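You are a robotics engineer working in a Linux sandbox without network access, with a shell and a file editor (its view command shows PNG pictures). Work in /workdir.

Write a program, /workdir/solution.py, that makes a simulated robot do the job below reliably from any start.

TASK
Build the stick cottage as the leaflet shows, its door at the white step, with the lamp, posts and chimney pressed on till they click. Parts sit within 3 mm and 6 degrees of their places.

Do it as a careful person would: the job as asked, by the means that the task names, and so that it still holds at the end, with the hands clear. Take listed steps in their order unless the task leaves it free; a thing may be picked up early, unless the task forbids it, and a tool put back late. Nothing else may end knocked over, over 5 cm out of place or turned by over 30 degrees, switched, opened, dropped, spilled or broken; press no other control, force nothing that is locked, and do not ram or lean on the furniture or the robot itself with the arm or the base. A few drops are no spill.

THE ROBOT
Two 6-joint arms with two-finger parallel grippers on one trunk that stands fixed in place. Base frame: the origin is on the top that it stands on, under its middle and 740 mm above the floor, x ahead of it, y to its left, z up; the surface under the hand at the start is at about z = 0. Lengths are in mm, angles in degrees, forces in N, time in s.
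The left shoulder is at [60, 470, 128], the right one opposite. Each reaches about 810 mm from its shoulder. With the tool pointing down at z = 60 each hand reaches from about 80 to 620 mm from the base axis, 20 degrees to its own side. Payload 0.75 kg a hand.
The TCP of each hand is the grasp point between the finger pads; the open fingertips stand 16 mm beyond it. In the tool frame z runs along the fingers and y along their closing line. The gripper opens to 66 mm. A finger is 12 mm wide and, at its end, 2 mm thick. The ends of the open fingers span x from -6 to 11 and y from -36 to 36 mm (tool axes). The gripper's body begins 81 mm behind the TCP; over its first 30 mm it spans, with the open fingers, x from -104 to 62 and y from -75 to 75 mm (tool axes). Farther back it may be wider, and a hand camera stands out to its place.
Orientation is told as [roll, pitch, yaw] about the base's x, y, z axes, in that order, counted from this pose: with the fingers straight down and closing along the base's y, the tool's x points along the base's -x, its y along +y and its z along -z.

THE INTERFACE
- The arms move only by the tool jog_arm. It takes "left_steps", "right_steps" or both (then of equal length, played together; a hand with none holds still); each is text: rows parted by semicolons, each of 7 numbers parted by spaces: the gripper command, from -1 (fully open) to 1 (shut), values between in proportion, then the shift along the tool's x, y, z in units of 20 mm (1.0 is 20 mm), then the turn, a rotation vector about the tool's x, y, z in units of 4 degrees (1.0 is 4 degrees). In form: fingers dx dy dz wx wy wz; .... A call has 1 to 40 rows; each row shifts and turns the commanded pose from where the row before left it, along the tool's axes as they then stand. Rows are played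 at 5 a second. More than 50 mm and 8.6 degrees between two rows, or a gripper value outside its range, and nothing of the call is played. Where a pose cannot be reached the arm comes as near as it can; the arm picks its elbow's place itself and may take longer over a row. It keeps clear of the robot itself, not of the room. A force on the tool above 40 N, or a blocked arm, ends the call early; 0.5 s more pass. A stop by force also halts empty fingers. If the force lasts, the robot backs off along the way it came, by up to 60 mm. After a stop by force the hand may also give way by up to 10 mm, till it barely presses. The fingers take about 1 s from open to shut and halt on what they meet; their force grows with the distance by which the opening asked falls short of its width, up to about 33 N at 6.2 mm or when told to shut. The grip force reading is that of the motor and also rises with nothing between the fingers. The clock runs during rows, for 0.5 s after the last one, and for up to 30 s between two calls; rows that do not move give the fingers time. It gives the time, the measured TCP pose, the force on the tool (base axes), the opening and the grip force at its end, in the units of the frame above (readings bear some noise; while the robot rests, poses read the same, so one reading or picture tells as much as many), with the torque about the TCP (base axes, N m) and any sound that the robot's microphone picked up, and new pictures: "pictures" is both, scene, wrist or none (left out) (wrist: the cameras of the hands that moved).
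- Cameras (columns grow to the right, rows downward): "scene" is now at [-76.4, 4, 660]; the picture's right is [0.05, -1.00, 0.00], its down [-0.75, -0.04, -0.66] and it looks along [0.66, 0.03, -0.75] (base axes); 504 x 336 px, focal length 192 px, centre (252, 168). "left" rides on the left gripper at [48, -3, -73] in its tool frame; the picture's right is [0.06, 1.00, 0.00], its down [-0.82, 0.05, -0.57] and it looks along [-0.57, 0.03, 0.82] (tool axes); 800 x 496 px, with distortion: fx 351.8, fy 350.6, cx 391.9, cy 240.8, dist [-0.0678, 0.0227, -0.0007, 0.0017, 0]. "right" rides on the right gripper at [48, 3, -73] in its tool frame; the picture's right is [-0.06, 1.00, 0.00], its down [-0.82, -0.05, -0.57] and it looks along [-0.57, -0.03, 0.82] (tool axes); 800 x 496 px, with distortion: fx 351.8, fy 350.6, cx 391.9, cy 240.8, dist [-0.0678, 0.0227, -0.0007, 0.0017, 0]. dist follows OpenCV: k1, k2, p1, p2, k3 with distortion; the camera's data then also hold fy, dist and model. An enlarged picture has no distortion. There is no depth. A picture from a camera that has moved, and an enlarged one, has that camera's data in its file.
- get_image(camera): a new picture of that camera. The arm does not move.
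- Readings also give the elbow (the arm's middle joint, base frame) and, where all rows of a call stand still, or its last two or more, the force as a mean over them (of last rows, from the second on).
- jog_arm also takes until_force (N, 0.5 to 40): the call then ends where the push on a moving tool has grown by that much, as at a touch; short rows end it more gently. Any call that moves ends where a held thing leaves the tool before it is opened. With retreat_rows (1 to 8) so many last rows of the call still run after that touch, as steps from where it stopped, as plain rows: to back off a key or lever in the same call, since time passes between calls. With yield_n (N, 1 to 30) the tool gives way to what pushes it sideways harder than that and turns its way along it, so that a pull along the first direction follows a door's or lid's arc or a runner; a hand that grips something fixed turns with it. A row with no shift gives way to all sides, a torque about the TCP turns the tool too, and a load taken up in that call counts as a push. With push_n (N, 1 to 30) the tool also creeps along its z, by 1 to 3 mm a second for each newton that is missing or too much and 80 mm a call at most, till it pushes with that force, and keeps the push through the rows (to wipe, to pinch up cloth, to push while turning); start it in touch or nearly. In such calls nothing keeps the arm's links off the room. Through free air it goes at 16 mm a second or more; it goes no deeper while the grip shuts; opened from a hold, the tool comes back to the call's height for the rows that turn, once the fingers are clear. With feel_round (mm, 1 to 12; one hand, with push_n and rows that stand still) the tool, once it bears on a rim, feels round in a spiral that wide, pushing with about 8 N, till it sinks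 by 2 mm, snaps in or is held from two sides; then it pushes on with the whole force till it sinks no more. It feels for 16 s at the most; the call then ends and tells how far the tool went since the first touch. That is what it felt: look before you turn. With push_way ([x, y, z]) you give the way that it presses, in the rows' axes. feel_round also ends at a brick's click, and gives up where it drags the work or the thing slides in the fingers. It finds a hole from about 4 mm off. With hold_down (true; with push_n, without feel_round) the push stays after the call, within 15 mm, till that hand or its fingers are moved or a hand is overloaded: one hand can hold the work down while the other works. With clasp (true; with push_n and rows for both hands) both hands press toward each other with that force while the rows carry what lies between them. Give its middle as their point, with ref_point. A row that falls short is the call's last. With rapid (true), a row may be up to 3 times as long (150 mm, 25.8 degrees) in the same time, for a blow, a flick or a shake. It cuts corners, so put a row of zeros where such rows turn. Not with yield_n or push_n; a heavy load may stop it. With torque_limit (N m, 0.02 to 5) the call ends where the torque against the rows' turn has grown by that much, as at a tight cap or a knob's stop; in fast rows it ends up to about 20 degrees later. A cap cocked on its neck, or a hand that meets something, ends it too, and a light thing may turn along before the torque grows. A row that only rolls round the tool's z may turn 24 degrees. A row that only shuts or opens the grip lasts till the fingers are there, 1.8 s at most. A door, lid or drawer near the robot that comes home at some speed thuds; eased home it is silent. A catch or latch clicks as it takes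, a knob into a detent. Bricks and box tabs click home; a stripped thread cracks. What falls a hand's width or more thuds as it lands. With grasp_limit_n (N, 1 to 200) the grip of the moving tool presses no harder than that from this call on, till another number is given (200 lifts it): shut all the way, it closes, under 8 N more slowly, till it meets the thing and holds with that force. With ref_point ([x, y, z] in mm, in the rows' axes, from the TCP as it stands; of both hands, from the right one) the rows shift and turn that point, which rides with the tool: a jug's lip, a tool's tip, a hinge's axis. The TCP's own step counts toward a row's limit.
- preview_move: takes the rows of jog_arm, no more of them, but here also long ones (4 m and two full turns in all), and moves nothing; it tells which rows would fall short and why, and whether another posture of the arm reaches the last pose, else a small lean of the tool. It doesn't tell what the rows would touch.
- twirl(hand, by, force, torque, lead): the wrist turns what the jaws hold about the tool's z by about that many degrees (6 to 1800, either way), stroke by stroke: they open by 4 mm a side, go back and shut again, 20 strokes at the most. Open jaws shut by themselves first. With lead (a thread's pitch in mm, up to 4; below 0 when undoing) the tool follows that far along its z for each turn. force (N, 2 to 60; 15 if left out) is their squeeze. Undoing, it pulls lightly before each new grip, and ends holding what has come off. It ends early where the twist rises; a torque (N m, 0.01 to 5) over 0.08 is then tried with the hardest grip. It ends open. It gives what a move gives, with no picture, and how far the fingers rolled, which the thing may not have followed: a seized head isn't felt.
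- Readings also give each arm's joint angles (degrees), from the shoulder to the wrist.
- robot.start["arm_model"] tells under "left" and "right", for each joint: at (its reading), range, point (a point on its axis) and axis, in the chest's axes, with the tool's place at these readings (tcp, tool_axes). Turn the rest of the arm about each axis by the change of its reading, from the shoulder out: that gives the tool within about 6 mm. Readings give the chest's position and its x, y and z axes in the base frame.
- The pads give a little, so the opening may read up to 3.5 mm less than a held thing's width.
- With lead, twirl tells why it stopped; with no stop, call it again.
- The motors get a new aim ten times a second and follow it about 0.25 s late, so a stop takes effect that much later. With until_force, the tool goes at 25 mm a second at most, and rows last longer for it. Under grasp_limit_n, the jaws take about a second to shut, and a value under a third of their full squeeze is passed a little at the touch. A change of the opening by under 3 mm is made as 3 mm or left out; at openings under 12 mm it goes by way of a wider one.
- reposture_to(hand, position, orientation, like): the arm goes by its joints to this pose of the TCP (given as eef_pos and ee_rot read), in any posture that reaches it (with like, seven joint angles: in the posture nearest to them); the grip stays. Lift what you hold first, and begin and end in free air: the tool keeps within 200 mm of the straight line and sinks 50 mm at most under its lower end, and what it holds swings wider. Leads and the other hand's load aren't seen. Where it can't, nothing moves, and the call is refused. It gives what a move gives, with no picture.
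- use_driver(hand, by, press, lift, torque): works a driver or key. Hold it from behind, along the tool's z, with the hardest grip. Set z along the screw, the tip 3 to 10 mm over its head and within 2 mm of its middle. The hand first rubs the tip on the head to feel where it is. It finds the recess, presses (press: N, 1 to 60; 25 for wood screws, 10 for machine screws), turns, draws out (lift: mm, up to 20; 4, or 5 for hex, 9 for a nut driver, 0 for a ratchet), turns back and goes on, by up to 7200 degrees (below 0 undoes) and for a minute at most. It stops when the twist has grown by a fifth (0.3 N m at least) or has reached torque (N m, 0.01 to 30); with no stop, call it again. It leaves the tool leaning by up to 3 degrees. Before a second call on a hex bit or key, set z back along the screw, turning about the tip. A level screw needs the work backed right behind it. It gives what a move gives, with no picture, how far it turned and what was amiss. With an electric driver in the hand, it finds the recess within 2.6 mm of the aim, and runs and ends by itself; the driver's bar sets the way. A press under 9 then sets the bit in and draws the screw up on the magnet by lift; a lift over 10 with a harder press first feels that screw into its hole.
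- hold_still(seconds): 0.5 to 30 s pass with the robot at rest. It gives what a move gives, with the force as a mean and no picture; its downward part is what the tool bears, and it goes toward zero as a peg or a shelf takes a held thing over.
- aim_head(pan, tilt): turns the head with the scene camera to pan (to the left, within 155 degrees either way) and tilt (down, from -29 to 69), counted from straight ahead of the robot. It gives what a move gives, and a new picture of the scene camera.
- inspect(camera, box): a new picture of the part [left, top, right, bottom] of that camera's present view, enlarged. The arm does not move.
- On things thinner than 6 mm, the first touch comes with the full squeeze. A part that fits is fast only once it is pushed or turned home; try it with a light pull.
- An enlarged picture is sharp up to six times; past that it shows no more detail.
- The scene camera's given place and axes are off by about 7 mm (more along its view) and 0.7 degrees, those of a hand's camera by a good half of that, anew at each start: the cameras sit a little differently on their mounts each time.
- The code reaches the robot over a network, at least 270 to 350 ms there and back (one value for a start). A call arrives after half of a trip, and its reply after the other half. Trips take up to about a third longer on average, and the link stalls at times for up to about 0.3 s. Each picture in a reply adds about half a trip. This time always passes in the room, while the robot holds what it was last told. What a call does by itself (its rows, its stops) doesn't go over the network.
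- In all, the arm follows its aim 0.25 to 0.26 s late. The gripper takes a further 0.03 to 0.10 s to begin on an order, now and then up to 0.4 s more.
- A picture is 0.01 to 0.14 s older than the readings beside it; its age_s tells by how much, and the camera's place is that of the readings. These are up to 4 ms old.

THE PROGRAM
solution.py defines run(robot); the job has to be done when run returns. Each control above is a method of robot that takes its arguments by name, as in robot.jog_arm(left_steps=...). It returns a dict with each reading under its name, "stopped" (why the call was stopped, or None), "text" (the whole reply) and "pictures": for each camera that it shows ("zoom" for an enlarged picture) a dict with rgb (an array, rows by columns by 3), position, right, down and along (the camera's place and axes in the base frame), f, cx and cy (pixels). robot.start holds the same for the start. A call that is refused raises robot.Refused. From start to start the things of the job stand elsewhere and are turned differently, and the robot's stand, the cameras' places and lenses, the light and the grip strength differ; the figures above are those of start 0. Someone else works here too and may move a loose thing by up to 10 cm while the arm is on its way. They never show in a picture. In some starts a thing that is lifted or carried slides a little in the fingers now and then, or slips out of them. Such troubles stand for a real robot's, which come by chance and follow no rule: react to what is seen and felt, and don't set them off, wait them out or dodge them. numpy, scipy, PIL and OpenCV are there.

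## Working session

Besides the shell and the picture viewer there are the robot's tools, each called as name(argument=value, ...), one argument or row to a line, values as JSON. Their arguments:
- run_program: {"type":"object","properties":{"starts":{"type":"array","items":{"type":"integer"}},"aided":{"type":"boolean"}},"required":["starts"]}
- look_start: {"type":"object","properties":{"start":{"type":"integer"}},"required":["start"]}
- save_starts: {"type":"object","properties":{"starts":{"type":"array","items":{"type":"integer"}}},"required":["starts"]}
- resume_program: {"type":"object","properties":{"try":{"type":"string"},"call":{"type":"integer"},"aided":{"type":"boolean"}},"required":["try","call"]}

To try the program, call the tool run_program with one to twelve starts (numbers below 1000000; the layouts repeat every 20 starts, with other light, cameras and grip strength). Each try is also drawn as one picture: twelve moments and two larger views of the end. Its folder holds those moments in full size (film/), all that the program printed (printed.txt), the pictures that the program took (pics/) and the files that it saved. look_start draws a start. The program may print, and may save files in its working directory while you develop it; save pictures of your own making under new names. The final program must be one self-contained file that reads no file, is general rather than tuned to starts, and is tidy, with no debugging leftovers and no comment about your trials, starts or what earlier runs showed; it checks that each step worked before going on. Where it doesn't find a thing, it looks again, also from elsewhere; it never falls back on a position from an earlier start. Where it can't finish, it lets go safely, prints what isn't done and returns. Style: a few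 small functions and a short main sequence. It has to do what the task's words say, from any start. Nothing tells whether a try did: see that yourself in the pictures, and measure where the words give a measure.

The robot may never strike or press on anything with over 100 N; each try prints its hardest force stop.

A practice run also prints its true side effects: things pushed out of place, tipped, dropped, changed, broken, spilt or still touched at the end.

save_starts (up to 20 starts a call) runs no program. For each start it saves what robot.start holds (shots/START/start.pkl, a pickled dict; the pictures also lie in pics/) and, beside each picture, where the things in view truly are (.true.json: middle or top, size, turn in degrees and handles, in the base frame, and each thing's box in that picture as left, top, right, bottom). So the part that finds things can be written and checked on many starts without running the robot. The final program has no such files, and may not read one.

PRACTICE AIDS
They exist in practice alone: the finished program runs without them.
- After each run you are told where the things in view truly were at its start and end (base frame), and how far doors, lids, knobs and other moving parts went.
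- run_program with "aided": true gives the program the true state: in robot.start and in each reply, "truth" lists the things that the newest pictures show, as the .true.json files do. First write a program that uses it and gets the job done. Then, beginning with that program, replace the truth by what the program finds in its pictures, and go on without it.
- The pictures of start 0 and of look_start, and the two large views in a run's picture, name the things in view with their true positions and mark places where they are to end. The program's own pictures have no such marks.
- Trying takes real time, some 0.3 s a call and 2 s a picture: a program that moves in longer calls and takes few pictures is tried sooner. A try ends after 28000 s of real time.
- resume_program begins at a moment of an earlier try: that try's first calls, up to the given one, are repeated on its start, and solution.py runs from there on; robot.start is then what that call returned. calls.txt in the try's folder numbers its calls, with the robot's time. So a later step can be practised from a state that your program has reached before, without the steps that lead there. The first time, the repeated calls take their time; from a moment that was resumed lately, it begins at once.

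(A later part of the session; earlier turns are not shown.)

run_program(
  starts=[4006,4007,4008,4009,4010,4015],
)

```text
start 4006: the program ran to its end; ended at 730 s after 362 calls; force stops 0; side effects: none; picture: runs/050_start4006/film.png
truly, at the start (base frame, mm): cottage plot middle [364.0, -20.0, 29.0], turned -90.0 degrees; plain wall middle [426.0, 285.0, 54.0], turned 0.0 degrees; window wall middle [309.0, 225.0, 54.0], turned 0.0 degrees; window wall middle [426.0, -335.0, 54.0], turned 0.0 degrees; door wall middle [309.0, -335.0, 54.0], turned 0.0 degrees; cottage roof middle [409.0, -215.0, 50.0], turned -90.0 degrees; battery puck lamp middle [274.0, -170.0, 32.0], turned -90.0 degrees; grooved post middle [319.0, 105.0, 59.0], turned -90.0 degrees; grooved post middle [409.0, 105.0, 59.0], turned -90.0 degrees; grooved post middle [319.0, 160.0, 59.0], turned -90.0 degrees; grooved post middle [409.0, 160.0, 59.0], turned -90.0 degrees; chimney stack middle [274.0, -255.0, 34.0], turned -90.0 degrees; blue craft board middle [364.0, -20.0, 16.0], turned -90.0 degrees; stick cottage leaflet middle [638.0, -30.0, 133.0], turned -93.0 degrees
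truly, at the end (base frame, mm): cottage plot middle [363.0, -16.0, 29.0], turned -90.0 degrees; plain wall middle [407.0, -15.0, 68.0], turned -90.0 degrees; window wall middle [362.0, 29.0, 68.0], turned 0.0 degrees; window wall middle [363.0, -61.0, 68.0], turned 0.0 degrees; door wall middle [318.0, -16.0, 68.0], turned 90.0 degrees; cottage roof middle [362.0, -17.0, 125.0], turned -91.0 degrees; battery puck lamp middle [363.0, -16.0, 46.0], turned -89.0 degrees; grooved post middle [318.0, -61.0, 63.0], turned -88.0 degrees; grooved post middle [408.0, -61.0, 63.0], turned -90.0 degrees; grooved post middle [318.0, 29.0, 63.0], turned -89.0 degrees; grooved post middle [408.0, 29.0, 63.0], turned -90.0 degrees; chimney stack middle [362.0, -48.0, 160.0], turned -90.0 degrees; blue craft board middle [364.0, -20.0, 16.0], turned -90.0 degrees; stick cottage leaflet middle [638.0, -30.0, 133.0], turned -93.0 degrees
.02 -0.09] 0.93 0.0
  seen [ 0.05  0.14 -0.16  0.13  0.01  0.03] 0.93 0.0
  at grasp [ 0.59  0.06 -0.08  0.03  0.24  0.48]
  held [ 0.25  0.88  0.9   0.4  -0.12  0.16] w 5.0
     plot plot [-1.68  3.46  0.21] 1 0.8
     held change [-0.43 -0.26  0.51 -0.03  0.26 -0.01] 0.71 5
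   by sight   [ -0.47   0.8  -10.88   0.38  -0.18  -0.14]
   by reading [-0.66  0.5   0.57  0.2   0.2   0.42]
   by reading [ 0.54 -0.14  0.58 -0.11  0.1   0.42]
     plot plot [-1.59  3.45  0.26] 1 0.8
     held change [-0.07 -0.13  0.07 -0.06  0.06 -0.04] 0.73 5
   by sight   [ 0.66 -0.03  0.54 -0.04  0.05  0.52]
   by reading [-0.13  1.41  1.21  0.36  0.05  0.51]
   by reading [-1.26  0.31 -1.07  0.26  0.15  0.41]
   by reading [0.46 0.29 1.43 0.16 0.05 0.52]
     plot plot [-1.62  3.43  0.27] 1 0.75
     held change [-0.12  0.02  0.15 -0.01  0.06  0.01] 0.72 5
   by sight   [ 0.57  0.24  1.24  0.16 -0.    0.51]
  in [-0.59  0.37  3.55 -0.05 -0.1  -0.16]
     plot plot [-1.6   3.44  0.22] 1 0.79
     held change [-0.   -0.1  -0.06 -0.06  0.04 -0.02] 0.73 1
  in by sight [-0.66  0.24  3.47 -0.12 -0.05 -0.14]
  down [-0.66  0.24  3.47 -0.12 -0.05 -0.14]
     plot plot [-1.53  3.57  0.36] 1 0.83
  FINAL roof [-0.86  0.17  0.43  0.09  0.02 -0.31] 0.83
===== chimney lean 0 t 647.7
  seen [-0.07 -0.09 -0.07 -0.07  0.2  -0.1 ] 0.93 0.0
  seen [-0.02 -0.2  -0.17 -0.08 -0.06  0.08] 0.95 0.0
  at grasp [-0.3  -0.53 -0.76 -0.05 -0.01 -0.14]
  held [-0.32  1.76  0.33  0.33  0.47  0.06] w 16.7
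     plot roof [-2.2   3.74  0.12] 1 0.74
     held change [-0.23  0.34  0.77  0.16  0.14 -0.04] 0.8 5
   by sight   [ -1.62   0.66 -10.39   0.27  -0.44  -0.31]
   by reading [ 0.86 -1.3   1.3  -0.11  0.04  0.38]
   by reading [-0.98  0.45  0.34 -0.01  0.34  0.47]
   by reading [ 0.4  -0.2   0.21 -0.11  0.14  0.58]
     plot roof [-2.15  3.76  0.14] 1 0.72
     held change [-0.13 -0.07  0.08 -0.17 -0.01 -0.3 ] 0.75 5
   by sight   [ 0.55 -0.03  0.12  0.1   0.14  0.89]
  STATE lined chimney 699.1
  in [-0.92  0.42  4.56 -0.1  -0.24 -0.85]
     plot roof [-2.37  3.66  0.04] 1 0.69
     held change [ 0.32 -0.14  0.07 -0.27 -0.48  0.53] 0.74 1
  in by sight [-0.3   0.3   4.65 -0.36 -0.7  -0.21]
  down [-0.3   0.3   4.65 -0.36 -0.7  -0.21]
  STATE in 704.8
  press 5 [ 0.19 -0.71  2.3  -0.85 -0.5   0.  ]
      !! 710.2 None ['heard: snap'] w 16.7
  press 15 [ 0.23 -0.21  0.91 -0.84 -0.4   0.3 ]
     plot roof [-2.12  3.13 -0.64] 1 0.72
  FINAL chimney [-0.35 -0.02  0.75 -0.29  0.23 -0.28] 0.82
CLICKS 6 t 729.0

start 4007: the program ran to its end; ended at 785 s after 385 calls; force stops 0; side effects: none; picture: runs/050_start4007/film.png
truly, at the start (base frame, mm): cottage plot middle [264.0, 30.0, 29.0], turned -90.0 degrees; plain wall middle [326.0, 335.0, 54.0], turned 0.0 degrees; window wall middle [209.0, 275.0, 54.0], turned 0.0 degrees; window wall middle [326.0, -285.0, 54.0], turned 0.0 degrees; door wall middle [209.0, -285.0, 54.0], turned 0.0 degrees; cottage roof middle [309.0, -165.0, 50.0], turned -90.0 degrees; battery puck lamp middle [174.0, -120.0, 32.0], turned -90.0 degrees; grooved post middle [219.0, 155.0, 59.0], turned -90.0 degrees; grooved post middle [309.0, 155.0, 59.0], turned -90.0 degrees; grooved post middle [219.0, 210.0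, 59.0], turned -90.0 degrees; grooved post middle [309.0, 210.0, 59.0], turned -90.0 degrees; chimney stack middle [174.0, -205.0, 34.0], turned -90.0 degrees; blue craft board middle [264.0, 30.0, 16.0], turned -90.0 degrees; stick cottage leaflet middle [537.0, 3.0, 133.0], turned -88.0 degrees
truly, at the end (base frame, mm): cottage plot middle [264.0, 35.0, 29.0], turned -91.0 degrees; plain wall middle [309.0, 35.0, 68.0], turned 89.0 degrees; window wall middle [265.0, 81.0, 68.0], turned -1.0 degrees; window wall middle [263.0, -9.0, 68.0], turned -1.0 degrees; door wall middle [220.0, 36.0, 68.0], turned 89.0 degrees; cottage roof middle [264.0, 35.0, 125.0], turned -91.0 degrees; battery puck lamp middle [264.0, 35.0, 46.0], turned -91.0 degrees; grooved post middle [219.0, -9.0, 63.0], turned -90.0 degrees; grooved post middle [309.0, -10.0, 63.0], turned -91.0 degrees; grooved post middle [220.0, 81.0, 63.0], turned -90.0 degrees; grooved post middle [310.0, 80.0, 63.0], turned -91.0 degrees; chimney stack middle [263.0, 4.0, 160.0], turned -91.0 degrees; blue craft board middle [264.0, 30.0, 16.0], turned -90.0 degrees; stick cottage leaflet middle [537.0, 3.0, 133.0], turned -88.0 degrees
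09  0.28] 0.78 5
   by sight   [  0.65   0.09 -10.32   0.37  -0.21  -0.55]
   by reading [-0.87 -0.3   1.35  0.32  0.08  0.67]
   by reading [-0.05 -1.08  0.19 -0.09 -0.2   0.73]
   by reading [-0.38 -0.45  0.09  0.02 -0.    0.66]
     plot plot [ 0.09  5.09 -0.79] 1 0.78
     held change [-0.07 -0.16 -0.03 -0.03  0.06  0.1 ] 0.78 5
   by sight   [-0.33 -0.18  0.15  0.06 -0.08  0.5 ]
  in [-0.28 -0.07  1.43  0.05  0.08 -0.25]
     plot plot [ 0.01  5.02 -0.89] 1 0.79
     held change [ 0.05  0.07 -0.01  0.05 -0.06 -0.03] 0.76 1
  in by sight [-0.1   0.05  1.44  0.1   0.02 -0.2 ]
  down [-0.1   0.05  1.44  0.1   0.02 -0.2 ]
     plot plot [ 0.09  5.01 -0.83] 1 0.79
  FINAL roof [-0.29 -0.39  0.09  0.05 -0.02 -0.29] 0.82
===== chimney lean 0 t 700.6
  seen [ 0.34 -1.06 -0.02 -0.07  1.01 -0.8 ] 0.38 0.228
Looking again, for with the chimney it is not where it was.
  truth []
  find chimney [(array([ -91.68, -237.69,   -0.48]), 0.15, 0.24), (array([ -37.28, -272.62,   13.61]), 0.84, 0.0), (array([ -37.27, -272.62,   13.78]), 0.84, 0.0), (array([ -37.29, -272.62,   14.01]), 0.83, 0.0), (array([ -37.39, -272.61,   15.01]), 0.77, 0.0), (array([ -41.22, -267.26,   53.9 ]), 0.15, 0.08), (array([ -37.27, -272.61,  103.65]), 0.82, 0.0)]
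===== chimney lean 0 t 717.4
  seen [-0.2   0.   -0.08  0.04 -0.04 -0.55] 0.83 0.0
  seen [ 0.01  0.23 -0.2  -0.16 -0.02  0.01] 0.87 0.0
  at grasp [ 0.9   0.31  0.09  0.11 -0.03  0.01]
  held [ 0.2   0.47  0.42 -0.3  -0.19  0.06] w 16.8
     plot roof [-0.14  4.74 -1.09] 1 0.74
     held change [-0.25 -0.34  0.56  0.18  0.47  0.01] 0.85 5
   by sight   [  1.01   0.16 -10.92   0.18  -0.61  -0.37]
   by reading [-1.36 -1.54  0.23  0.22 -0.01 -0.  ]
   by reading [-0.83 -0.43  0.16  0.03 -0.    0.31]
     plot roof [-0.14  4.81 -1.06] 1 0.73
     held change [-0.07 -0.04 -0.04 -0.08  0.22  0.35] 0.83 5
   by sight   [-0.66 -0.18  0.26  0.1  -0.23  0.02]
  STATE lined chimney 759.1
  in [-0.12 -0.47  7.78  0.3   0.11  0.03]
  STIRRED [-0.46 -0.84  2.47 -0.41  0.15  0.03]
     plot roof [-0.16  4.38 -1.14] 1 0.71
     held change [ 0.01  0.01  0.05  0.07 -0.16 -0.04] 0.8 1
  in by sight [-0.4  -0.32  2.52 -0.33 -0.01  0.06]
  down [-0.4  -0.32  2.52 -0.33 -0.01  0.06]
  STATE in 766.4
  press 5 [-0.4   0.69  1.43 -0.33 -0.01  0.06]
      !! 771.8 None ['heard: snap'] w 16.8
  press 15 [-0.36  0.66  0.25 -0.43  0.1  -0.04]
     plot roof [-0.16  4.87 -1.18] 1 0.76
  FINAL chimney [-0.25  0.06  0.27 -0.04  0.31  0.15] 0.86
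CLICKS 6 t 784.0

start 4008: the program ran to its end; ended at 849 s after 403 calls; force stops 0; side effects: none; picture: runs/050_start4008/film.png
truly, at the start (base frame, mm): cottage plot middle [264.0, -20.0, 29.0], turned -90.0 degrees; plain wall middle [326.0, 285.0, 54.0], turned 0.0 degrees; window wall middle [209.0, 225.0, 54.0], turned 0.0 degrees; window wall middle [326.0, -335.0, 54.0], turned 0.0 degrees; door wall middle [209.0, -335.0, 54.0], turned 0.0 degrees; cottage roof middle [309.0, -215.0, 50.0], turned -90.0 degrees; battery puck lamp middle [174.0, -170.0, 32.0], turned -90.0 degrees; grooved post middle [219.0, 105.0, 59.0], turned -90.0 degrees; grooved post middle [309.0, 105.0, 59.0], turned -90.0 degrees; grooved post middle [219.0, 160.0, 59.0], turned -90.0 degrees; grooved post middle [309.0, 160.0, 59.0], turned -90.0 degrees; chimney stack middle [174.0, -255.0, 34.0], turned -90.0 degrees; blue craft board middle [264.0, -20.0, 16.0], turned -90.0 degrees; stick cottage leaflet middle [548.0, 2.0, 133.0], turned -89.0 degrees
truly, at the end (base frame, mm): cottage plot middle [266.0, -19.0, 29.0], turned -90.0 degrees; plain wall middle [311.0, -18.0, 68.0], turned -90.0 degrees; window wall middle [266.0, 26.0, 68.0], turned 0.0 degrees; window wall middle [267.0, -64.0, 68.0], turned 0.0 degrees; door wall middle [222.0, -19.0, 68.0], turned 90.0 degrees; cottage roof middle [267.0, -19.0, 125.0], turned -89.0 degrees; battery puck lamp middle [266.0, -19.0, 46.0], turned -90.0 degrees; grooved post middle [222.0, -64.0, 63.0], turned -89.0 degrees; grooved post middle [312.0, -64.0, 63.0], turned -90.0 degrees; grooved post middle [221.0, 26.0, 63.0], turned -90.0 degrees; grooved post middle [311.0, 26.0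, 63.0], turned -91.0 degrees; chimney stack middle [267.0, -50.0, 160.0], turned -90.0 degrees; blue craft board middle [264.0, -20.0, 16.0], turned -90.0 degrees; stick cottage leaflet middle [548.0, 2.0, 133.0], turned -89.0 degrees
p [ 0.54 -0.66 -1.04  0.22  0.1  -0.17]
  held [-0.27  0.9  -0.08  0.16  0.29 -0.29] w 4.9
     plot plot [2.59 0.79 0.15] 1 0.8
     held change [ 0.39  0.24  0.53  0.32 -0.31  0.09] 0.77 5
   by sight   [  1.91  -1.58 -11.29  -0.35   0.27  -0.11]
   by reading [-2.2   1.04  2.23  0.27  0.22 -0.01]
   by reading [ 0.11  0.98  1.65  0.54 -0.09 -0.09]
   by reading [ 0.14 -0.13 -1.61  0.35  0.12 -0.16]
     plot plot [ 2.44  0.64 -0.06] 1 0.79
     held change [ 0.12 -0.02 -0.31 -0.04 -0.1   0.02] 0.75 5
   by sight   [-0.1  -0.23 -1.23  0.39  0.21 -0.41]
  in [-0.12  0.48  1.33 -0.39 -0.22  0.51]
     plot plot [2.48 0.74 0.  ] 1 0.79
     held change [ 0.03 -0.05  0.26  0.03 -0.02 -0.  ] 0.73 1
  in by sight [-0.16  0.19  1.61 -0.35 -0.22  0.43]
  down [-0.16  0.19  1.61 -0.35 -0.22  0.43]
     plot plot [2.52 0.78 0.05] 1 0.81
  FINAL roof [-0.18 -0.02  0.33  0.16 -0.16  0.44] 0.79
===== chimney lean 0 t 755.1
  seen [ 0.06  0.05 -0.17  0.01  0.03  0.2 ] 0.8 0.0
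  seen [-0.03  0.13 -0.26 -0.24  0.   -0.13] 0.88 0.0
  at grasp [ 0.24  0.11 -0.97  0.05 -0.11 -0.24]
  held [ 0.1   0.67 -0.38 -0.18 -0.04  0.17] w 16.7
     plot roof [2.02 0.65 0.47] 1 0.68
     held change [-0.27 -0.34  0.99  0.46  0.27  0.59] 0.81 5
   by sight   [  0.68   0.67 -12.19  -0.25  -0.68   0.01]
   by reading [-0.48 -1.06  2.05  0.1   0.09 -0.37]
   by reading [ 1.27 -1.34 -0.44  0.09 -0.1  -0.35]
   by reading [-1.02  0.96  0.02 -0.1  -0.01 -0.37]
   by reading [-0.48  0.69  2.63  0.21  0.08 -0.38]
     plot roof [2.01 0.77 0.51] 1 0.63
     held change [ 0.01 -0.12 -0.04 -0.21  0.05  0.03] 0.79 5
   by sight   [-0.5   1.03  2.6   0.42  0.05 -0.35]
   by reading [-1.11  0.05 -1.67  0.23  0.27 -0.21]
   by reading [ 0.4   0.35 -0.69  0.23  0.37 -0.32]
     plot roof [2.01 0.65 0.55] 1 0.65
     held change [ 0.02  0.07 -0.15 -0.   -0.04 -0.33] 0.82 5
   by sight   [ 0.42  0.12 -0.52  0.22  0.41  0.06]
  STATE lined chimney 821.8
  in [-0.77  0.79  8.    0.19 -0.23 -0.08]
  STIRRED [ 0.58 -0.09  5.32 -0.01  0.    0.04]
     plot roof [2.46 0.68 0.6 ] 1 0.64
     held change [ 0.03  0.05 -0.13 -0.04  0.02  0.01] 0.76 1
  in by sight [ 0.15 -0.05  5.12 -0.05  0.02 -0.01]
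  down [ 0.15 -0.05  5.12 -0.05  0.02 -0.01]
  STATE in 829.7
  press 5 [ 0.07 -0.42  1.31 -0.44  0.15 -0.09]
      !! 835.1 None ['heard: snap'] w 16.7
  press 15 [ 0.26 -0.11  0.31 -0.44  0.15  0.01]
     plot roof [2.88 0.46 0.8 ] 1 0.71
  FINAL chimney [-0.17 -0.04  0.46 -0.11  0.04 -0.6 ] 0.85
CLICKS 6 t 847.8

start 4009: the program ran to its end; ended at 866 s after 394 calls; force stops 0; side effects: none; picture: runs/050_start4009/film.png
truly, at the start (base frame, mm): cottage plot middle [314.0, 80.0, 29.0], turned -90.0 degrees; plain wall middle [376.0, 385.0, 54.0], turned 0.0 degrees; window wall middle [259.0, 325.0, 54.0], turned 0.0 degrees; window wall middle [376.0, -235.0, 54.0], turned 0.0 degrees; door wall middle [259.0, -235.0, 54.0], turned 0.0 degrees; cottage roof middle [359.0, -115.0, 50.0], turned -90.0 degrees; battery puck lamp middle [224.0, -70.0, 32.0], turned -90.0 degrees; grooved post middle [269.0, 205.0, 59.0], turned -90.0 degrees; grooved post middle [359.0, 205.0, 59.0], turned -90.0 degrees; grooved post middle [269.0, 260.0, 59.0], turned -90.0 degrees; grooved post middle [359.0, 260.0, 59.0], turned -90.0 degrees; chimney stack middle [224.0, -155.0, 34.0], turned -90.0 degrees; blue craft board middle [314.0, 80.0, 16.0], turned -90.0 degrees; stick cottage leaflet middle [589.0, 80.0, 133.0], turned -90.0 degrees
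truly, at the end (base frame, mm): cottage plot middle [312.0, 82.0, 29.0], turned -90.0 degrees; plain wall middle [358.0, 82.0, 68.0], turned 90.0 degrees; window wall middle [313.0, 127.0, 68.0], turned 0.0 degrees; window wall middle [312.0, 37.0, 68.0], turned 0.0 degrees; door wall middle [268.0, 82.0, 68.0], turned 90.0 degrees; cottage roof middle [312.0, 81.0, 125.0], turned -90.0 degrees; battery puck lamp middle [312.0, 82.0, 46.0], turned -91.0 degrees; grooved post middle [267.0, 37.0, 63.0], turned -90.0 degrees; grooved post middle [357.0, 36.0, 63.0], turned -90.0 degrees; grooved post middle [267.0, 127.0, 63.0], turned -89.0 degrees; grooved post middle [357.0, 126.0, 63.0], turned -90.0 degrees; chimney stack middle [312.0, 50.0, 160.0], turned -90.0 degrees; blue craft board middle [314.0, 80.0, 16.0], turned -90.0 degrees; stick cottage leaflet middle [589.0, 80.0, 133.0], turned -90.0 degrees
58.87]
  down [-0.59  0.38  0.11 -0.13  0.06  0.19]
     plot plot [-1.36  1.34  0.06] 1 0.76
  FINAL door wall [ 0.55 -0.26 -0.22 -0.22 -0.01 -0.11] 0.9
===== roof lean 25 t 719.9
  seen [ 0.06 -0.34  0.01 -0.12 -0.04  0.09] 0.91 0.0
  seen [-0.08  0.49 -0.18  0.28  0.03 -0.04] 0.93 0.0
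  at grasp [ 0.21 -0.43 -0.02  0.05  0.2  -0.34]
  held [-0.15  0.42  0.48  0.22  0.15 -0.3 ] w 5.0
     plot plot [-1.37  1.25  0.07] 1 0.76
     held change [ 0.11 -0.42  0.09 -0.14 -0.12  0.17] 0.79 5
   by sight   [  1.27   0.95 -10.21   0.61  -0.03  -0.31]
   by reading [-0.21  1.23  3.39  0.4  -0.05  0.09]
   by reading [ 0.12 -0.17 -0.78  0.31 -0.04  0.16]
     plot plot [-1.42  1.26  0.03] 1 0.77
     held change [ 0.01 -0.06  0.18  0.04  0.01  0.05] 0.8 5
   by sight   [ 0.09 -0.09 -1.    0.26 -0.06  0.06]
  in [-0.89  0.27  0.84 -0.34  0.16  0.22]
     plot plot [-1.41  1.25  0.02] 1 0.82
     held change [ 0.02  0.04 -0.02  0.02 -0.03 -0.04] 0.81 1
  in by sight [-0.91  0.36  0.82 -0.31  0.13  0.2 ]
  down [-0.91  0.36  0.82 -0.31  0.13  0.2 ]
     plot plot [-1.42  1.26  0.1 ] 1 0.78
  FINAL roof [-0.92  0.49  0.08  0.09 -0.11  0.11] 0.84
===== chimney lean 20 t 777.0
  seen [ 0.    0.17 -0.29  0.05  0.07  0.1 ] 0.92 0.0
  seen [-0.03 -0.07 -0.13 -0.45 -0.11 -0.08] 0.91 0.0
  at grasp [ 0.63  0.66  1.15 -0.21 -0.66 -0.22]
  held [ 0.08 -0.13  1.5  -0.68  0.09  0.13] w 16.8
     plot roof [-2.35  1.92  0.21] 1 0.8
     held change [-0.01 -0.29  0.4   0.46 -0.08 -0.03] 0.88 5
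   by sight   [-2.24  2.49 -7.75 -0.04 -0.05 -0.16]
   by reading [ 0.93 -0.01  0.59  0.29 -0.15  0.24]
   by reading [ 1.18 -1.9  -1.6   0.3  -0.24  0.39]
   by reading [ 0.38 -0.15 -0.1  -0.02 -0.06  0.09]
     plot roof [-2.34  1.88  0.22] 1 0.8
     held change [-0.   -0.09  0.01 -0.08  0.02 -0.03] 0.85 5
   by sight   [ 0.44 -0.04 -0.06  0.06 -0.08  0.13]
  STATE lined chimney 837.5
  in [-0.59  0.5   7.83  0.54 -0.1  -0.26]
  STIRRED [-0.29  1.08  7.78  0.05  0.09  0.25]
  STIRRED [ 0.61 -1.02  1.57 -0.55 -0.1  -0.05]
     plot roof [-1.86  0.92  0.28] 1 0.74
     held change [ 0.03 -0.02  0.05  0.06 -0.   -0.19] 0.85 1
  in by sight [ 0.19 -0.11  1.6  -0.5  -0.11 -0.31]
  down [ 0.19 -0.11  1.6  -0.5  -0.11 -0.31]
  STATE in 847.1
  press 5 [ 0.38  0.11  1.46 -0.21 -0.3  -0.6 ]
      !! 852.6 None ['heard: snap'] w 16.8
  press 15 [ 0.09  0.    0.25 -0.21 -0.3  -0.71]
     plot roof [-1.58  1.24  0.12] 1 0.75
  FINAL chimney [-0.07 -0.03  0.26  0.38  0.06 -0.09] 0.87
CLICKS 6 t 865.2

start 4010: the program ran to its end; ended at 780 s after 368 calls; force stops 0; side effects: none; picture: runs/050_start4010/film.png
truly, at the start (base frame, mm): cottage plot middle [314.0, -20.0, 29.0], turned -90.0 degrees; plain wall middle [376.0, 285.0, 54.0], turned 0.0 degrees; window wall middle [259.0, 225.0, 54.0], turned 0.0 degrees; window wall middle [376.0, -335.0, 54.0], turned 0.0 degrees; door wall middle [259.0, -335.0, 54.0], turned 0.0 degrees; cottage roof middle [359.0, -215.0, 50.0], turned -90.0 degrees; battery puck lamp middle [224.0, -170.0, 32.0], turned -90.0 degrees; grooved post middle [269.0, 105.0, 59.0], turned -90.0 degrees; grooved post middle [359.0, 105.0, 59.0], turned -90.0 degrees; grooved post middle [269.0, 160.0, 59.0],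 turned -90.0 degrees; grooved post middle [359.0, 160.0, 59.0], turned -90.0 degrees; chimney stack middle [224.0, -255.0, 34.0], turned -90.0 degrees; blue craft board middle [314.0, -20.0, 16.0], turned -90.0 degrees; stick cottage leaflet middle [595.0, -9.0, 133.0], turned -92.0 degrees
truly, at the end (base frame, mm): cottage plot middle [311.0, -19.0, 29.0], turned -89.0 degrees; plain wall middle [357.0, -18.0, 68.0], turned -89.0 degrees; window wall middle [311.0, 25.0, 68.0], turned 1.0 degrees; window wall middle [312.0, -64.0, 68.0], turned 1.0 degrees; door wall middle [266.0, -20.0, 68.0], turned 91.0 degrees; cottage roof middle [311.0, -20.0, 125.0], turned -89.0 degrees; battery puck lamp middle [311.0, -19.0, 46.0], turned -89.0 degrees; grooved post middle [267.0, -65.0, 63.0], turned -88.0 degrees; grooved post middle [357.0, -64.0, 63.0], turned -89.0 degrees; grooved post middle [266.0, 25.0, 63.0], turned -88.0 degrees; grooved post middle [356.0, 26.0, 63.0], turned -89.0 degrees; chimney stack middle [311.0, -52.0, 160.0], turned -88.0 degrees; blue craft board middle [314.0, -20.0, 16.0], turned -90.0 degrees; stick cottage leaflet middle [595.0, -9.0, 133.0], turned -92.0 degrees
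[-39.73   0.12  56.68  41.26  -0.39  56.85]
  down [-0.46  0.79  2.23  0.53  0.11  0.01]
     plot plot [-2.22  0.83  0.95] 1 0.76
  FINAL door wall [ 0.11  0.43 -0.21  0.14  0.05  0.29] 0.92
===== roof lean 0 t 647.2
  seen [ 0.11 -0.19 -0.06 -0.25 -0.01 -0.09] 0.87 0.0
  seen [-0.08  0.13 -0.2   0.2  -0.02  0.07] 0.88 0.0
  at grasp [-0.1  -1.45 -0.72  0.13  0.01 -0.05]
  held [-0.19  0.92 -0.17  0.3   0.2  -0.19] w 5.1
     plot plot [-2.25  0.7   0.89] 1 0.83
     held change [ 0.34  0.09  0.5   0.16 -0.17  0.07] 0.72 5
   by sight   [  0.31   1.51 -11.98  -0.27   0.46   0.06]
   by reading [-1.53 -0.96  1.51  0.19 -0.37  0.2 ]
   by reading [-0.38  0.08 -0.19  0.31  0.13  0.1 ]
     plot plot [-2.3   0.6   0.81] 1 0.77
     held change [-0.1  -0.19 -0.32  0.03  0.04 -0.  ] 0.79 5
   by sight   [-0.25  0.14  0.24  0.27  0.07  0.03]
  in [-0.25  0.12  2.05 -0.27  0.02 -0.03]
     plot plot [-2.26  0.69  0.87] 1 0.78
     held change [ 0.06 -0.06  0.11 -0.03 -0.03  0.03] 0.76 1
  in by sight [-0.19 -0.08  2.12 -0.3  -0.02 -0.06]
  down [-0.19 -0.08  2.12 -0.3  -0.02 -0.06]
     plot plot [-2.25  0.72  0.92] 1 0.87
  FINAL roof [-0.26 -0.14  0.17  0.13 -0.08 -0.04] 0.82
===== chimney lean 0 t 699.5
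  seen [ 0.25  0.12 -0.18  0.14 -0.29  0.12] 0.86 0.0
  seen [-0.27  0.06 -0.29 -0.3   0.18 -0.31] 0.85 0.0
  at grasp [-0.39  0.05 -0.08  0.05 -0.27 -0.6 ]
  held [ 0.05  0.62  1.24  0.08  0.04 -0.3 ] w 16.8
     plot roof [-2.48  0.61  0.87] 1 0.72
     held change [ 0.15 -0.28  0.81  0.4  -0.18 -0.54] 0.87 5
   by sight   [ -3.02   1.05 -11.36  -0.01  -0.08   1.11]
   by reading [ 1.32 -1.21  3.01 -0.06  0.21 -0.26]
   by reading [-0.94  0.08 -1.46 -0.06 -0.01 -0.11]
   by reading [ 1.22 -0.09  0.54  0.23  0.19 -0.22]
   by reading [-0.06 -0.8   0.08 -0.26 -0.   -0.34]
     plot roof [-2.5   0.57  0.89] 1 0.72
     held change [ 0.02 -0.06 -0.18 -0.24  0.02 -0.02] 0.81 5
   by sight   [-0.1  -0.76  0.27 -0.02 -0.02 -0.29]
  STATE lined chimney 755.0
  in [-0.01  0.14  3.27 -0.18  0.02  0.28]
     plot roof [-2.47  0.6   0.95] 1 0.7
     held change [-0.26 -0.07  0.2   0.04  0.55  0.52] 0.79 1
  in by sight [-0.37 -0.    3.49 -0.14  0.58  0.74]
  down [-0.37 -0.    3.49 -0.14  0.58  0.74]
  STATE in 761.2
  press 5 [-0.81 -0.88  1.86 -0.54  0.7   0.73]
      !! 766.6 None ['heard: snap'] w 16.8
  press 15 [-1.05 -1.37  0.59 -0.73  0.81  0.73]
     plot roof [-3.14 -0.35  1.03] 1 0.73
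  FINAL chimney [-0.08 -0.1   0.37 -0.09  0.02  0.68] 0.83
CLICKS 6 t 779.5

start 4015: the program ran to its end; ended at 792 s after 393 calls; force stops 0; side effects: none; picture: runs/050_start4015/film.png
truly, at the start (base frame, mm): cottage plot middle [214.0, -20.0, 29.0], turned -90.0 degrees; plain wall middle [276.0, 285.0, 54.0], turned 0.0 degrees; window wall middle [159.0, 225.0, 54.0], turned 0.0 degrees; window wall middle [276.0, -335.0, 54.0], turned 0.0 degrees; door wall middle [159.0, -335.0, 54.0], turned 0.0 degrees; cottage roof middle [259.0, -215.0, 50.0], turned -90.0 degrees; battery puck lamp middle [124.0, -170.0, 32.0], turned -90.0 degrees; grooved post middle [169.0, 105.0, 59.0], turned -90.0 degrees; grooved post middle [259.0, 105.0, 59.0], turned -90.0 degrees; grooved post middle [169.0, 160.0, 59.0], turned -90.0 degrees; grooved post middle [259.0, 160.0, 59.0], turned -90.0 degrees; chimney stack middle [124.0, -255.0, 34.0], turned -90.0 degrees; stick cottage leaflet middle [490.0, -65.0, 133.0], turned -92.0 degrees; blue craft board middle [214.0, -20.0, 16.0], turned -90.0 degrees
truly, at the end (base frame, mm): cottage plot middle [213.0, -22.0, 29.0], turned -89.0 degrees; plain wall middle [258.0, -22.0, 68.0], turned -89.0 degrees; window wall middle [212.0, 23.0, 68.0], turned 1.0 degrees; window wall middle [213.0, -67.0, 68.0], turned 1.0 degrees; door wall middle [168.0, -23.0, 68.0], turned 90.0 degrees; cottage roof middle [213.0, -24.0, 125.0], turned -89.0 degrees; battery puck lamp middle [213.0, -22.0, 46.0], turned -89.0 degrees; grooved post middle [168.0, -68.0, 63.0], turned -90.0 degrees; grooved post middle [258.0, -67.0, 63.0], turned -89.0 degrees; grooved post middle [167.0, 22.0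, 63.0], turned -89.0 degrees; grooved post middle [257.0, 23.0, 63.0], turned -90.0 degrees; chimney stack middle [213.0, -55.0, 160.0], turned -89.0 degrees; blue craft board middle [214.0, -20.0, 16.0], turned -90.0 degrees; stick cottage leaflet middle [490.0, -65.0, 133.0], turned -92.0 degrees
.15 -0.08 -0.11] 0.89 0.0
  at grasp [-0.59  0.28 -0.44  0.11 -0.02 -0.19]
  held [ 0.05 -0.49 -0.16  0.1   0.06  0.04] w 5.0
     plot plot [-0.79 -2.46  0.35] 1 0.79
     held change [ 0.11 -0.01  0.71  0.09 -0.16 -0.18] 0.77 5
   by sight   [ -1.02  -0.59 -12.1    0.02   0.43   0.01]
   by reading [ 1.59  0.07  0.68 -0.   -0.27 -0.07]
   by reading [-1.15  0.28  0.93 -0.08  0.03 -0.08]
   by reading [ 0.91 -1.15 -1.24 -0.01 -0.16  0.07]
   by reading [-0.1   0.19  0.1  -0.09 -0.27 -0.06]
     plot plot [-0.81 -2.43  0.27] 1 0.74
     held change [ 0.11  0.74 -3.02  0.92  0.03 -0.06] 0.76 5
   by sight   [-0.21 -0.39  3.12 -0.99 -0.3  -0.08]
   by reading [-0.16 -0.81  0.68 -0.19 -0.02 -0.16]
   by reading [-0.31 -0.19  0.33 -0.19 -0.22 -0.05]
     plot plot [-0.84 -2.45  0.24] 1 0.75
     held change [-0.17  0.07 -0.18  0.05  0.07  0.03] 0.8 5
   by sight   [-0.07 -0.31  0.58 -0.24 -0.31 -0.1 ]
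  in [ 0.27 -0.74  0.71 -0.06  0.22  0.11]
     plot plot [-0.76 -2.39  0.37] 1 0.75
     held change [ 0.14 -0.    0.16  0.06 -0.09 -0.02] 0.75 1
  in by sight [ 0.36 -0.77  0.84  0.02  0.14 -0.04]
  down [ 0.36 -0.77  0.84  0.02  0.14 -0.04]
     plot plot [-0.75 -2.33  0.4 ] 1 0.82
  FINAL roof [ 0.49 -0.84  0.51  0.14 -0.16  0.  ] 0.8
===== chimney lean 0 t 721.7
  seen [ 0.21  0.17 -0.14  0.14 -0.33  0.09] 0.87 0.0
  seen [-0.15 -0.14 -0.21 -0.19  0.16 -0.22] 0.9 0.0
  at grasp [-0.73 -1.55 -0.3   0.1  -0.13 -0.01]
  held [-0.02 -0.09  0.95  0.14  0.21  0.16] w 16.8
     plot roof [-0.32 -3.2   0.44] 1 0.64
     held change [ 0.2  -0.31  0.83  0.22 -0.29 -0.82] 0.85 5
   by sight   [ 1.73 -0.86 -9.23  0.3  -0.02  0.83]
   by reading [-1.1  -1.1   1.61 -0.11  0.06 -0.15]
   by reading [-0.51 -0.08  0.65 -0.03  0.27  0.06]
     plot roof [-0.24 -3.26  0.45] 1 0.62
     held change [-0.1   0.04 -0.11 -0.01  0.17  0.43] 0.82 5
   by sight   [-0.25 -0.21  0.74 -0.02  0.09 -0.37]
  STATE lined chimney 766.4
  in [-0.23 -0.15  4.25 -0.07  0.02  0.37]
     plot roof [-0.28 -3.25  0.45] 1 0.6
     held change [-0.02  0.01 -0.07 -0.04  0.03  0.05] 0.79 1
  in by sight [-0.17 -0.19  4.13 -0.1   0.04  0.43]
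  down [-0.17 -0.19  4.13 -0.1   0.04  0.43]
  STATE in 771.9
  press 5 [-0.76 -0.84  1.73 -0.4   0.25  0.44]
  press 15 [-1.01 -0.81  1.59 -0.3   0.35  0.45]
      !! 779.8 None ['heard: snap'] w 16.8
  press 18 [-1.26 -1.    0.39 -0.49  0.46  0.45]
     plot roof [-1.32 -3.75  0.53] 1 0.68
  FINAL chimney [-0.14 -0.03  0.61  0.26  0.02  0.07] 0.82
CLICKS 6 t 791.7
```

```bash
cd /workdir; ./lg 050_start40{06,07,08,09,10,15} | sed -E 's/ FINAL \[[^]]*\]/ F/' | grep -v '^ | look' | sed -E 's/ \| look [^s]*\]//; s/seen [0-9.]+ 0\.0 //g; s/STIRRED/S/g' | cut -c1-330
```

```text
##### 050_start4006
lamp lean 0 t 19.0: <1/2> in [0.3 0.5 2.3] p5(-0.1,0.2,2.5) !snap p15 F 0.75
back right post lean 30 t 78.4: seen 0.74 0.017 <2/2> in [-0.3 -0.5 7.2] S [-0.3 0.3 4.3] p5(-0.5,0.5,3.6) !snap p15 F 0.77
front right post lean 15 t 135.9: <2/3> in [-0.6 -0.2 5.5] p5(-1.2,0.9,3.5) !snap p15(-1.8,2.2,-0.2) F 0.79
back left post lean 5 t 196.5: <1/2> in [0.3 -0.5 7.6] S [0.7 -0.4 7.4] S [-0.2 0.5 2.3] p5 !snap p15 F 0.77
front left post lean 0 t 257.0: <2/2> in [-0.4 -0.2 7.9] S [0.3 0.3 8.0] S [0.8 -1.1 8.1] S [-0.6 1.3 3.3] p5 !snap p15 F 0.72
plain wall lean 25 t 318.9: <2/2> !pop in [0.9 -0.9 59.2] !snap down [-0.7 0.8 0.0] F 0.95
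left window wall lean 5 t 376.3: <2/3> in [1.0 -0.4 59.5] down [0.2 0.3 0.6] F 0.91
right window wall lean 0 t 446.6: <5/4> in [-1.3 -0.6 59.4] down [-0.1 0.3 0.3] F 0.96
door wall lean 0 t 524.9: seen 0.99 0.008 <1/2> in [0.3 0.1 58.9] down [-0.5 0.2 0.3] F 0.95
roof lean 10 t 579.8: <5/3> in [-0.6 0.4 3.5] F 0.83
chimney lean 0 t 647.7: <3/2> in [-0.9 0.4 4.6] p5(0.2,-0.7,2.3) !snap p15 F 0.82 | CLICKS 6 t 729.0
##### 050_start4007
lamp lean 0 t 18.7: <1/2> in [-0.5 0.3 1.9] p5(-0.0,0.7,2.1) !snap p15 F 0.8
back right post lean 0 t 77.0: <4/2> in [0.6 -1.3 9.2] S [-0.4 0.4 5.6] p5(-0.4,2.5,2.6) !snap p15(-0.4,2.4,-0.2) F 0.8
front right post lean 0 t 143.8: <2/2> in [-0.2 -0.2 5.3] p5 !snap p15 F 0.76
back left post lean 0 t 198.6: <3/3> in [-0.8 -0.3 8.5] S [-0.7 -0.3 8.4] S [-0.3 -0.5 8.4] S [-0.1 -0.7 8.2] S [0.7 0.6 2.9] p5 !snap p15 F 0.71
front left post lean 0 t 268.6: <1/2> in [0.5 -1.1 8.5] S [0.7 -0.7 8.1] S [0.7 -0.7 7.9] S [-1.1 3.0 1.9] p5 !snap p15 F 0.71
plain wall lean 0 t 324.1: <4/2> in [-0.2 0.0 57.8] down [0.4 0.9 0.4] F 0.94
left window wall lean 0 t 392.6: <6/3> in [-0.5 -0.2 62.1] down [1.2 -0.5 0.8] F 0.93
right window wall lean 0 t 478.4: {held change [2.04 0.49 0.41 0.43 -1.91 -0.14] 0.94 5} <4/3> in [-0.4 -0.2 58.1] down [1.0 0.2 1.5] F 1.0
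door wall lean 5 t 547.3: seen 1.0 0.008 {held change [2.67 -1.06 -0.38 -1.04 -2.11 0.17] 0.82 5} <10/2> in [0.4 -0. 58.3] down [0.8 0.8 1.7] F 0.87
roof lean 10 t 641.8: <3/2> in [-0.3 -0.1 1.4] F 0.82
chimney lean 0 t 700.6: seen 0.38 0.228 | Looking again, for with the chimney it is not where it was. | truth [] | find chimney [(array([-91.7, -237.7, -0.5]), 0.1, 0.2), (array([-37.3, -272.6, 13.6]), 0.8, 0.0), (array([-37.3, -272.6, 13.8]), 0.8, 0.0), (array([-37.3, -272.6, 14.0]), 0.8, 0.0), (array([-37.4, -27
chimney lean 0 t 717.4: <2/2> in [-0.1 -0.5 7.8] S [-0.5 -0.8 2.5] p5 !snap p15 F 0.86 | CLICKS 6 t 784.0
##### 050_start4008
lamp lean 0 t 18.9: <5/3> in [0.0 0.7 1.7] p5(0.4,0.8,2.1) p15(0.5,0.8,2.4) !snap p18 F 0.78
back right post lean 15 t 105.9: | look left False [-0.1 -0.2 -1.8 0.0 -0.0 -0.1] [0.1 -0.0 -0.2 0.0 0.0 -0.0] <3/3> in [-0.2 0.2 6.3] S [-0.3 0.3 5.6] p5(0.8,0.8,2.3) !snap p15 F 0.73
front right post lean 5 t 171.7: <2/2> in [-0.7 -0.6 7.9] S [-0.0 -0.5 5.7] p5 !snap p15 F 0.68
back left post lean 0 t 234.2: <1/2> in [0.3 -0.2 5.6] p5(-1.2,2.0,3.1) p15(-2.0,3.3,0.1) !snap p18(-2.5,4.2,-1.3) F 0.72
front left post lean 0 t 295.1: <3/2> in [-2.7 -0.0 9.6] S [-1.2 -0.8 8.0] S [-0.8 -1.0 7.8] S [1.4 0.7 5.2] p5 !snap p15 F 0.7
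plain wall lean 10 t 365.2: <3/3> in [0.1 -0.7 60.1] down [-0.2 0.1 -0.0] F 0.69
left window wall lean 0 t 430.5: <3/3> in [-0.7 -1.7 61.6] {held change [2.08 0.43 -0.2 0.41 -2.1 0.28] 0.81 1} down [-0.1 0.1 0.4] F 0.95
right window wall lean 0 t 511.1: {held change [1.87 0.45 0.32 0.51 -1.59 0.23] 0.89 5} <4/2> in [-1.0 -0.9 57.9] down [0.6 0.8 0.7] F 0.97
door wall lean 0 t 578.9: seen 0.99 0.009 <11/7> in [0.5 0.6 62.6] down [0.3 0.0 -0.7] F 0.81
roof lean 0 t 698.4: <3/2> in [-0.1 0.5 1.3] F 0.79
chimney lean 0 t 755.1: <6/3> in [-0.8 0.8 8.] S [0.6 -0.1 5.3] p5 !snap p15 F 0.85 | CLICKS 6 t 847.8
##### 050_start4009
lamp lean 15 t 19.2: <5/3> in [-0.1 0.3 2.4] p5(1.1,0.7,5.6) p15(1.0,1.2,2.3) !snap p18 F 0.68
back right post lean 0 t 107.0: <4/3> in [-0.2 0.4 3.2] p5 !snap p15 F 0.78
front right post lean 0 t 179.6: <3/2> in [-0.7 0.2 5.8] p5(-1.2,0.9,2.2) !snap p15 F 0.73
back left post lean 0 t 248.7: <3/2> in [0.6 -0.1 5.0] p5 !snap p15 F 0.67
front left post lean 0 t 314.0: <9/3> in [0.1 0.5 4.5] p5 !snap p15 F 0.64
plain wall lean 0 t 404.4: <7/3> in [0.1 -0.1 59.5] down [0.3 0.5 0.5] F 0.94
left window wall lean 0 t 494.9: <3/2> in [-0.6 1.1 57.4] down [1. -1.0 0.6] F 0.95
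right window wall lean 25 t 567.7: {held change [4.12 0.61 -0.14 0.61 -2.3 0.02] 0.83 5} <4/3> in [-0.8 1.2 58.3] down [-0.0 1.5 0.3] F 0.99
door wall lean 20 t 635.4: <6/3> in [-1.1 -0.3 59.0] down [-0.6 0.4 0.1] F 0.9
roof lean 25 t 719.9: <2/2> in [-0.9 0.3 0.8] F 0.84
chimney lean 20 t 777.0: <3/2> in [-0.6 0.5 7.8] S [-0.3 1.1 7.8] S [0.6 -1.0 1.6] p5 !snap p15 F 0.87 | CLICKS 6 t 865.2
##### 050_start4010
lamp lean 0 t 19.2: <2/2> in [-0.2 0.2 2.2] p5(-0.2,-0.1,2.2) p15(-0.4,-0.1,2.2) !snap p18 F 0.78
back right post lean 25 t 86.3: {held change [-0.06 8.08 0.82 7.72 0.03 0.57] 0.72 5} <8/3> in [0.1 -0.3 6.8] S [-0.2 0.4 5.5] p5 !snap p15 F 0.76
front right post lean 10 t 173.3: <2/2> in [-0.3 -1.6 9.] S [0.4 -0.4 6.9] S [0.3 -0.3 6.6] S [-0.3 0.3 4.3] p5 !snap p15 F 0.73
back left post lean 0 t 240.6: <2/2> in [-0.4 -0.8 8.7] S [0.1 0.9 2.8] p5 !snap p15 F 0.72
front left post lean 0 t 302.9: <1/2> in [0.2 -1.7 8.9] S [-0.3 -0.1 7.3] S [-0.6 0.3 4.4] p5(-1.1,-0.5,2.1) !snap p15 F 0.72
plain wall lean 20 t 360.1: <2/2> in [1.2 -0.3 59.8] down [-0.2 0.4 -0.1] F 0.93
left window wall lean 0 t 422.1: <5/3> in [0.8 0.0 59.8] down [0.6 0.1 0.8] F 0.94
right window wall lean 0 t 510.9: <2/2> in [-0.9 -0.6 56.9] down [0.5 0.6 2.5] F 0.94
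door wall lean 0 t 570.6: {held change [2.07 -0.64 0.14 -0.54 -1.61 -0.26] 0.84 5} <6/2> in [-0.5 -0.6 57.1] down [-0.5 0.8 2.2] F 0.92
roof lean 0 t 647.2: <2/2> in [-0.2 0.1 2.0] F 0.82
chimney lean 0 t 699.5: <4/2> in [-0.0 0.1 3.3] p5 !snap p15 F 0.83 | CLICKS 6 t 779.5
##### 050_start4015
lamp lean 0 t 18.2: <1/2> in [-0.5 0.3 2.0] p5(-0.1,0.5,2.2) p15(-0.4,0.2,2.2) !snap p18 F 0.75
back right post lean 10 t 78.4: <2/2> in [-0.2 -0.9 7.9] S [0.1 0.2 4.8] p5 p15 !snap p18 F 0.76
front right post lean 0 t 144.2: | look left False [0.7 -1.7 -0.2 -0.1 -0.1 0.1] [-0.0 -0.0 -0.0 0. -0.0 0.0] <6/4> in [-0.4 -1.3 9.1] S [-0.3 0.3 6.4] S [0.9 -0.9 5.7] p5 !snap p15 F 0.78
back left post lean 0 t 226.9: <5/4> in [-0.5 0.1 5.7] p5 !snap p15 F 0.72
front left post lean 0 t 303.7: <2/2> in [-0.1 -0.2 7.6] S [-0.5 0.3 3.3] {held change [-1.01 0.29 -0.09 0.18 0.7 1.9 ] 0.7 1} p5 !snap p15 F 0.68
plain wall lean 5 t 363.2: {held change [2.48 0.3 -0.01 0.21 -2.14 -0.22] 0.9 5} <3/3> in [0.5 0.1 58.6] down [0.8 -1.9 4.8] F 0.85
left window wall lean 0 t 429.7: <8/4> in [-0.7 0.5 58.7] down [-0.3 -0.8 1.5] F 0.91
right window wall lean 0 t 526.1: <6/2> in [-0.4 -1.1 57.0] down [0.2 0.2 1.3] F 0.96
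door wall lean 0 t 595.5: seen 0.98 0.007 <2/2> in [0.0 -1.3 58.4] down [0.1 0.8 2.3] F 0.95
roof lean 0 t 651.9: {held change [0.11 0.74 -3.02 0.92 0.03 -0.06] 0.76 5} <6/3> in [0.3 -0.7 0.7] F 0.8
chimney lean 0 t 721.7: <2/2> in [-0.2 -0.1 4.2] p5 p15 !snap p18 F 0.82 | CLICKS 6 t 791.7
```

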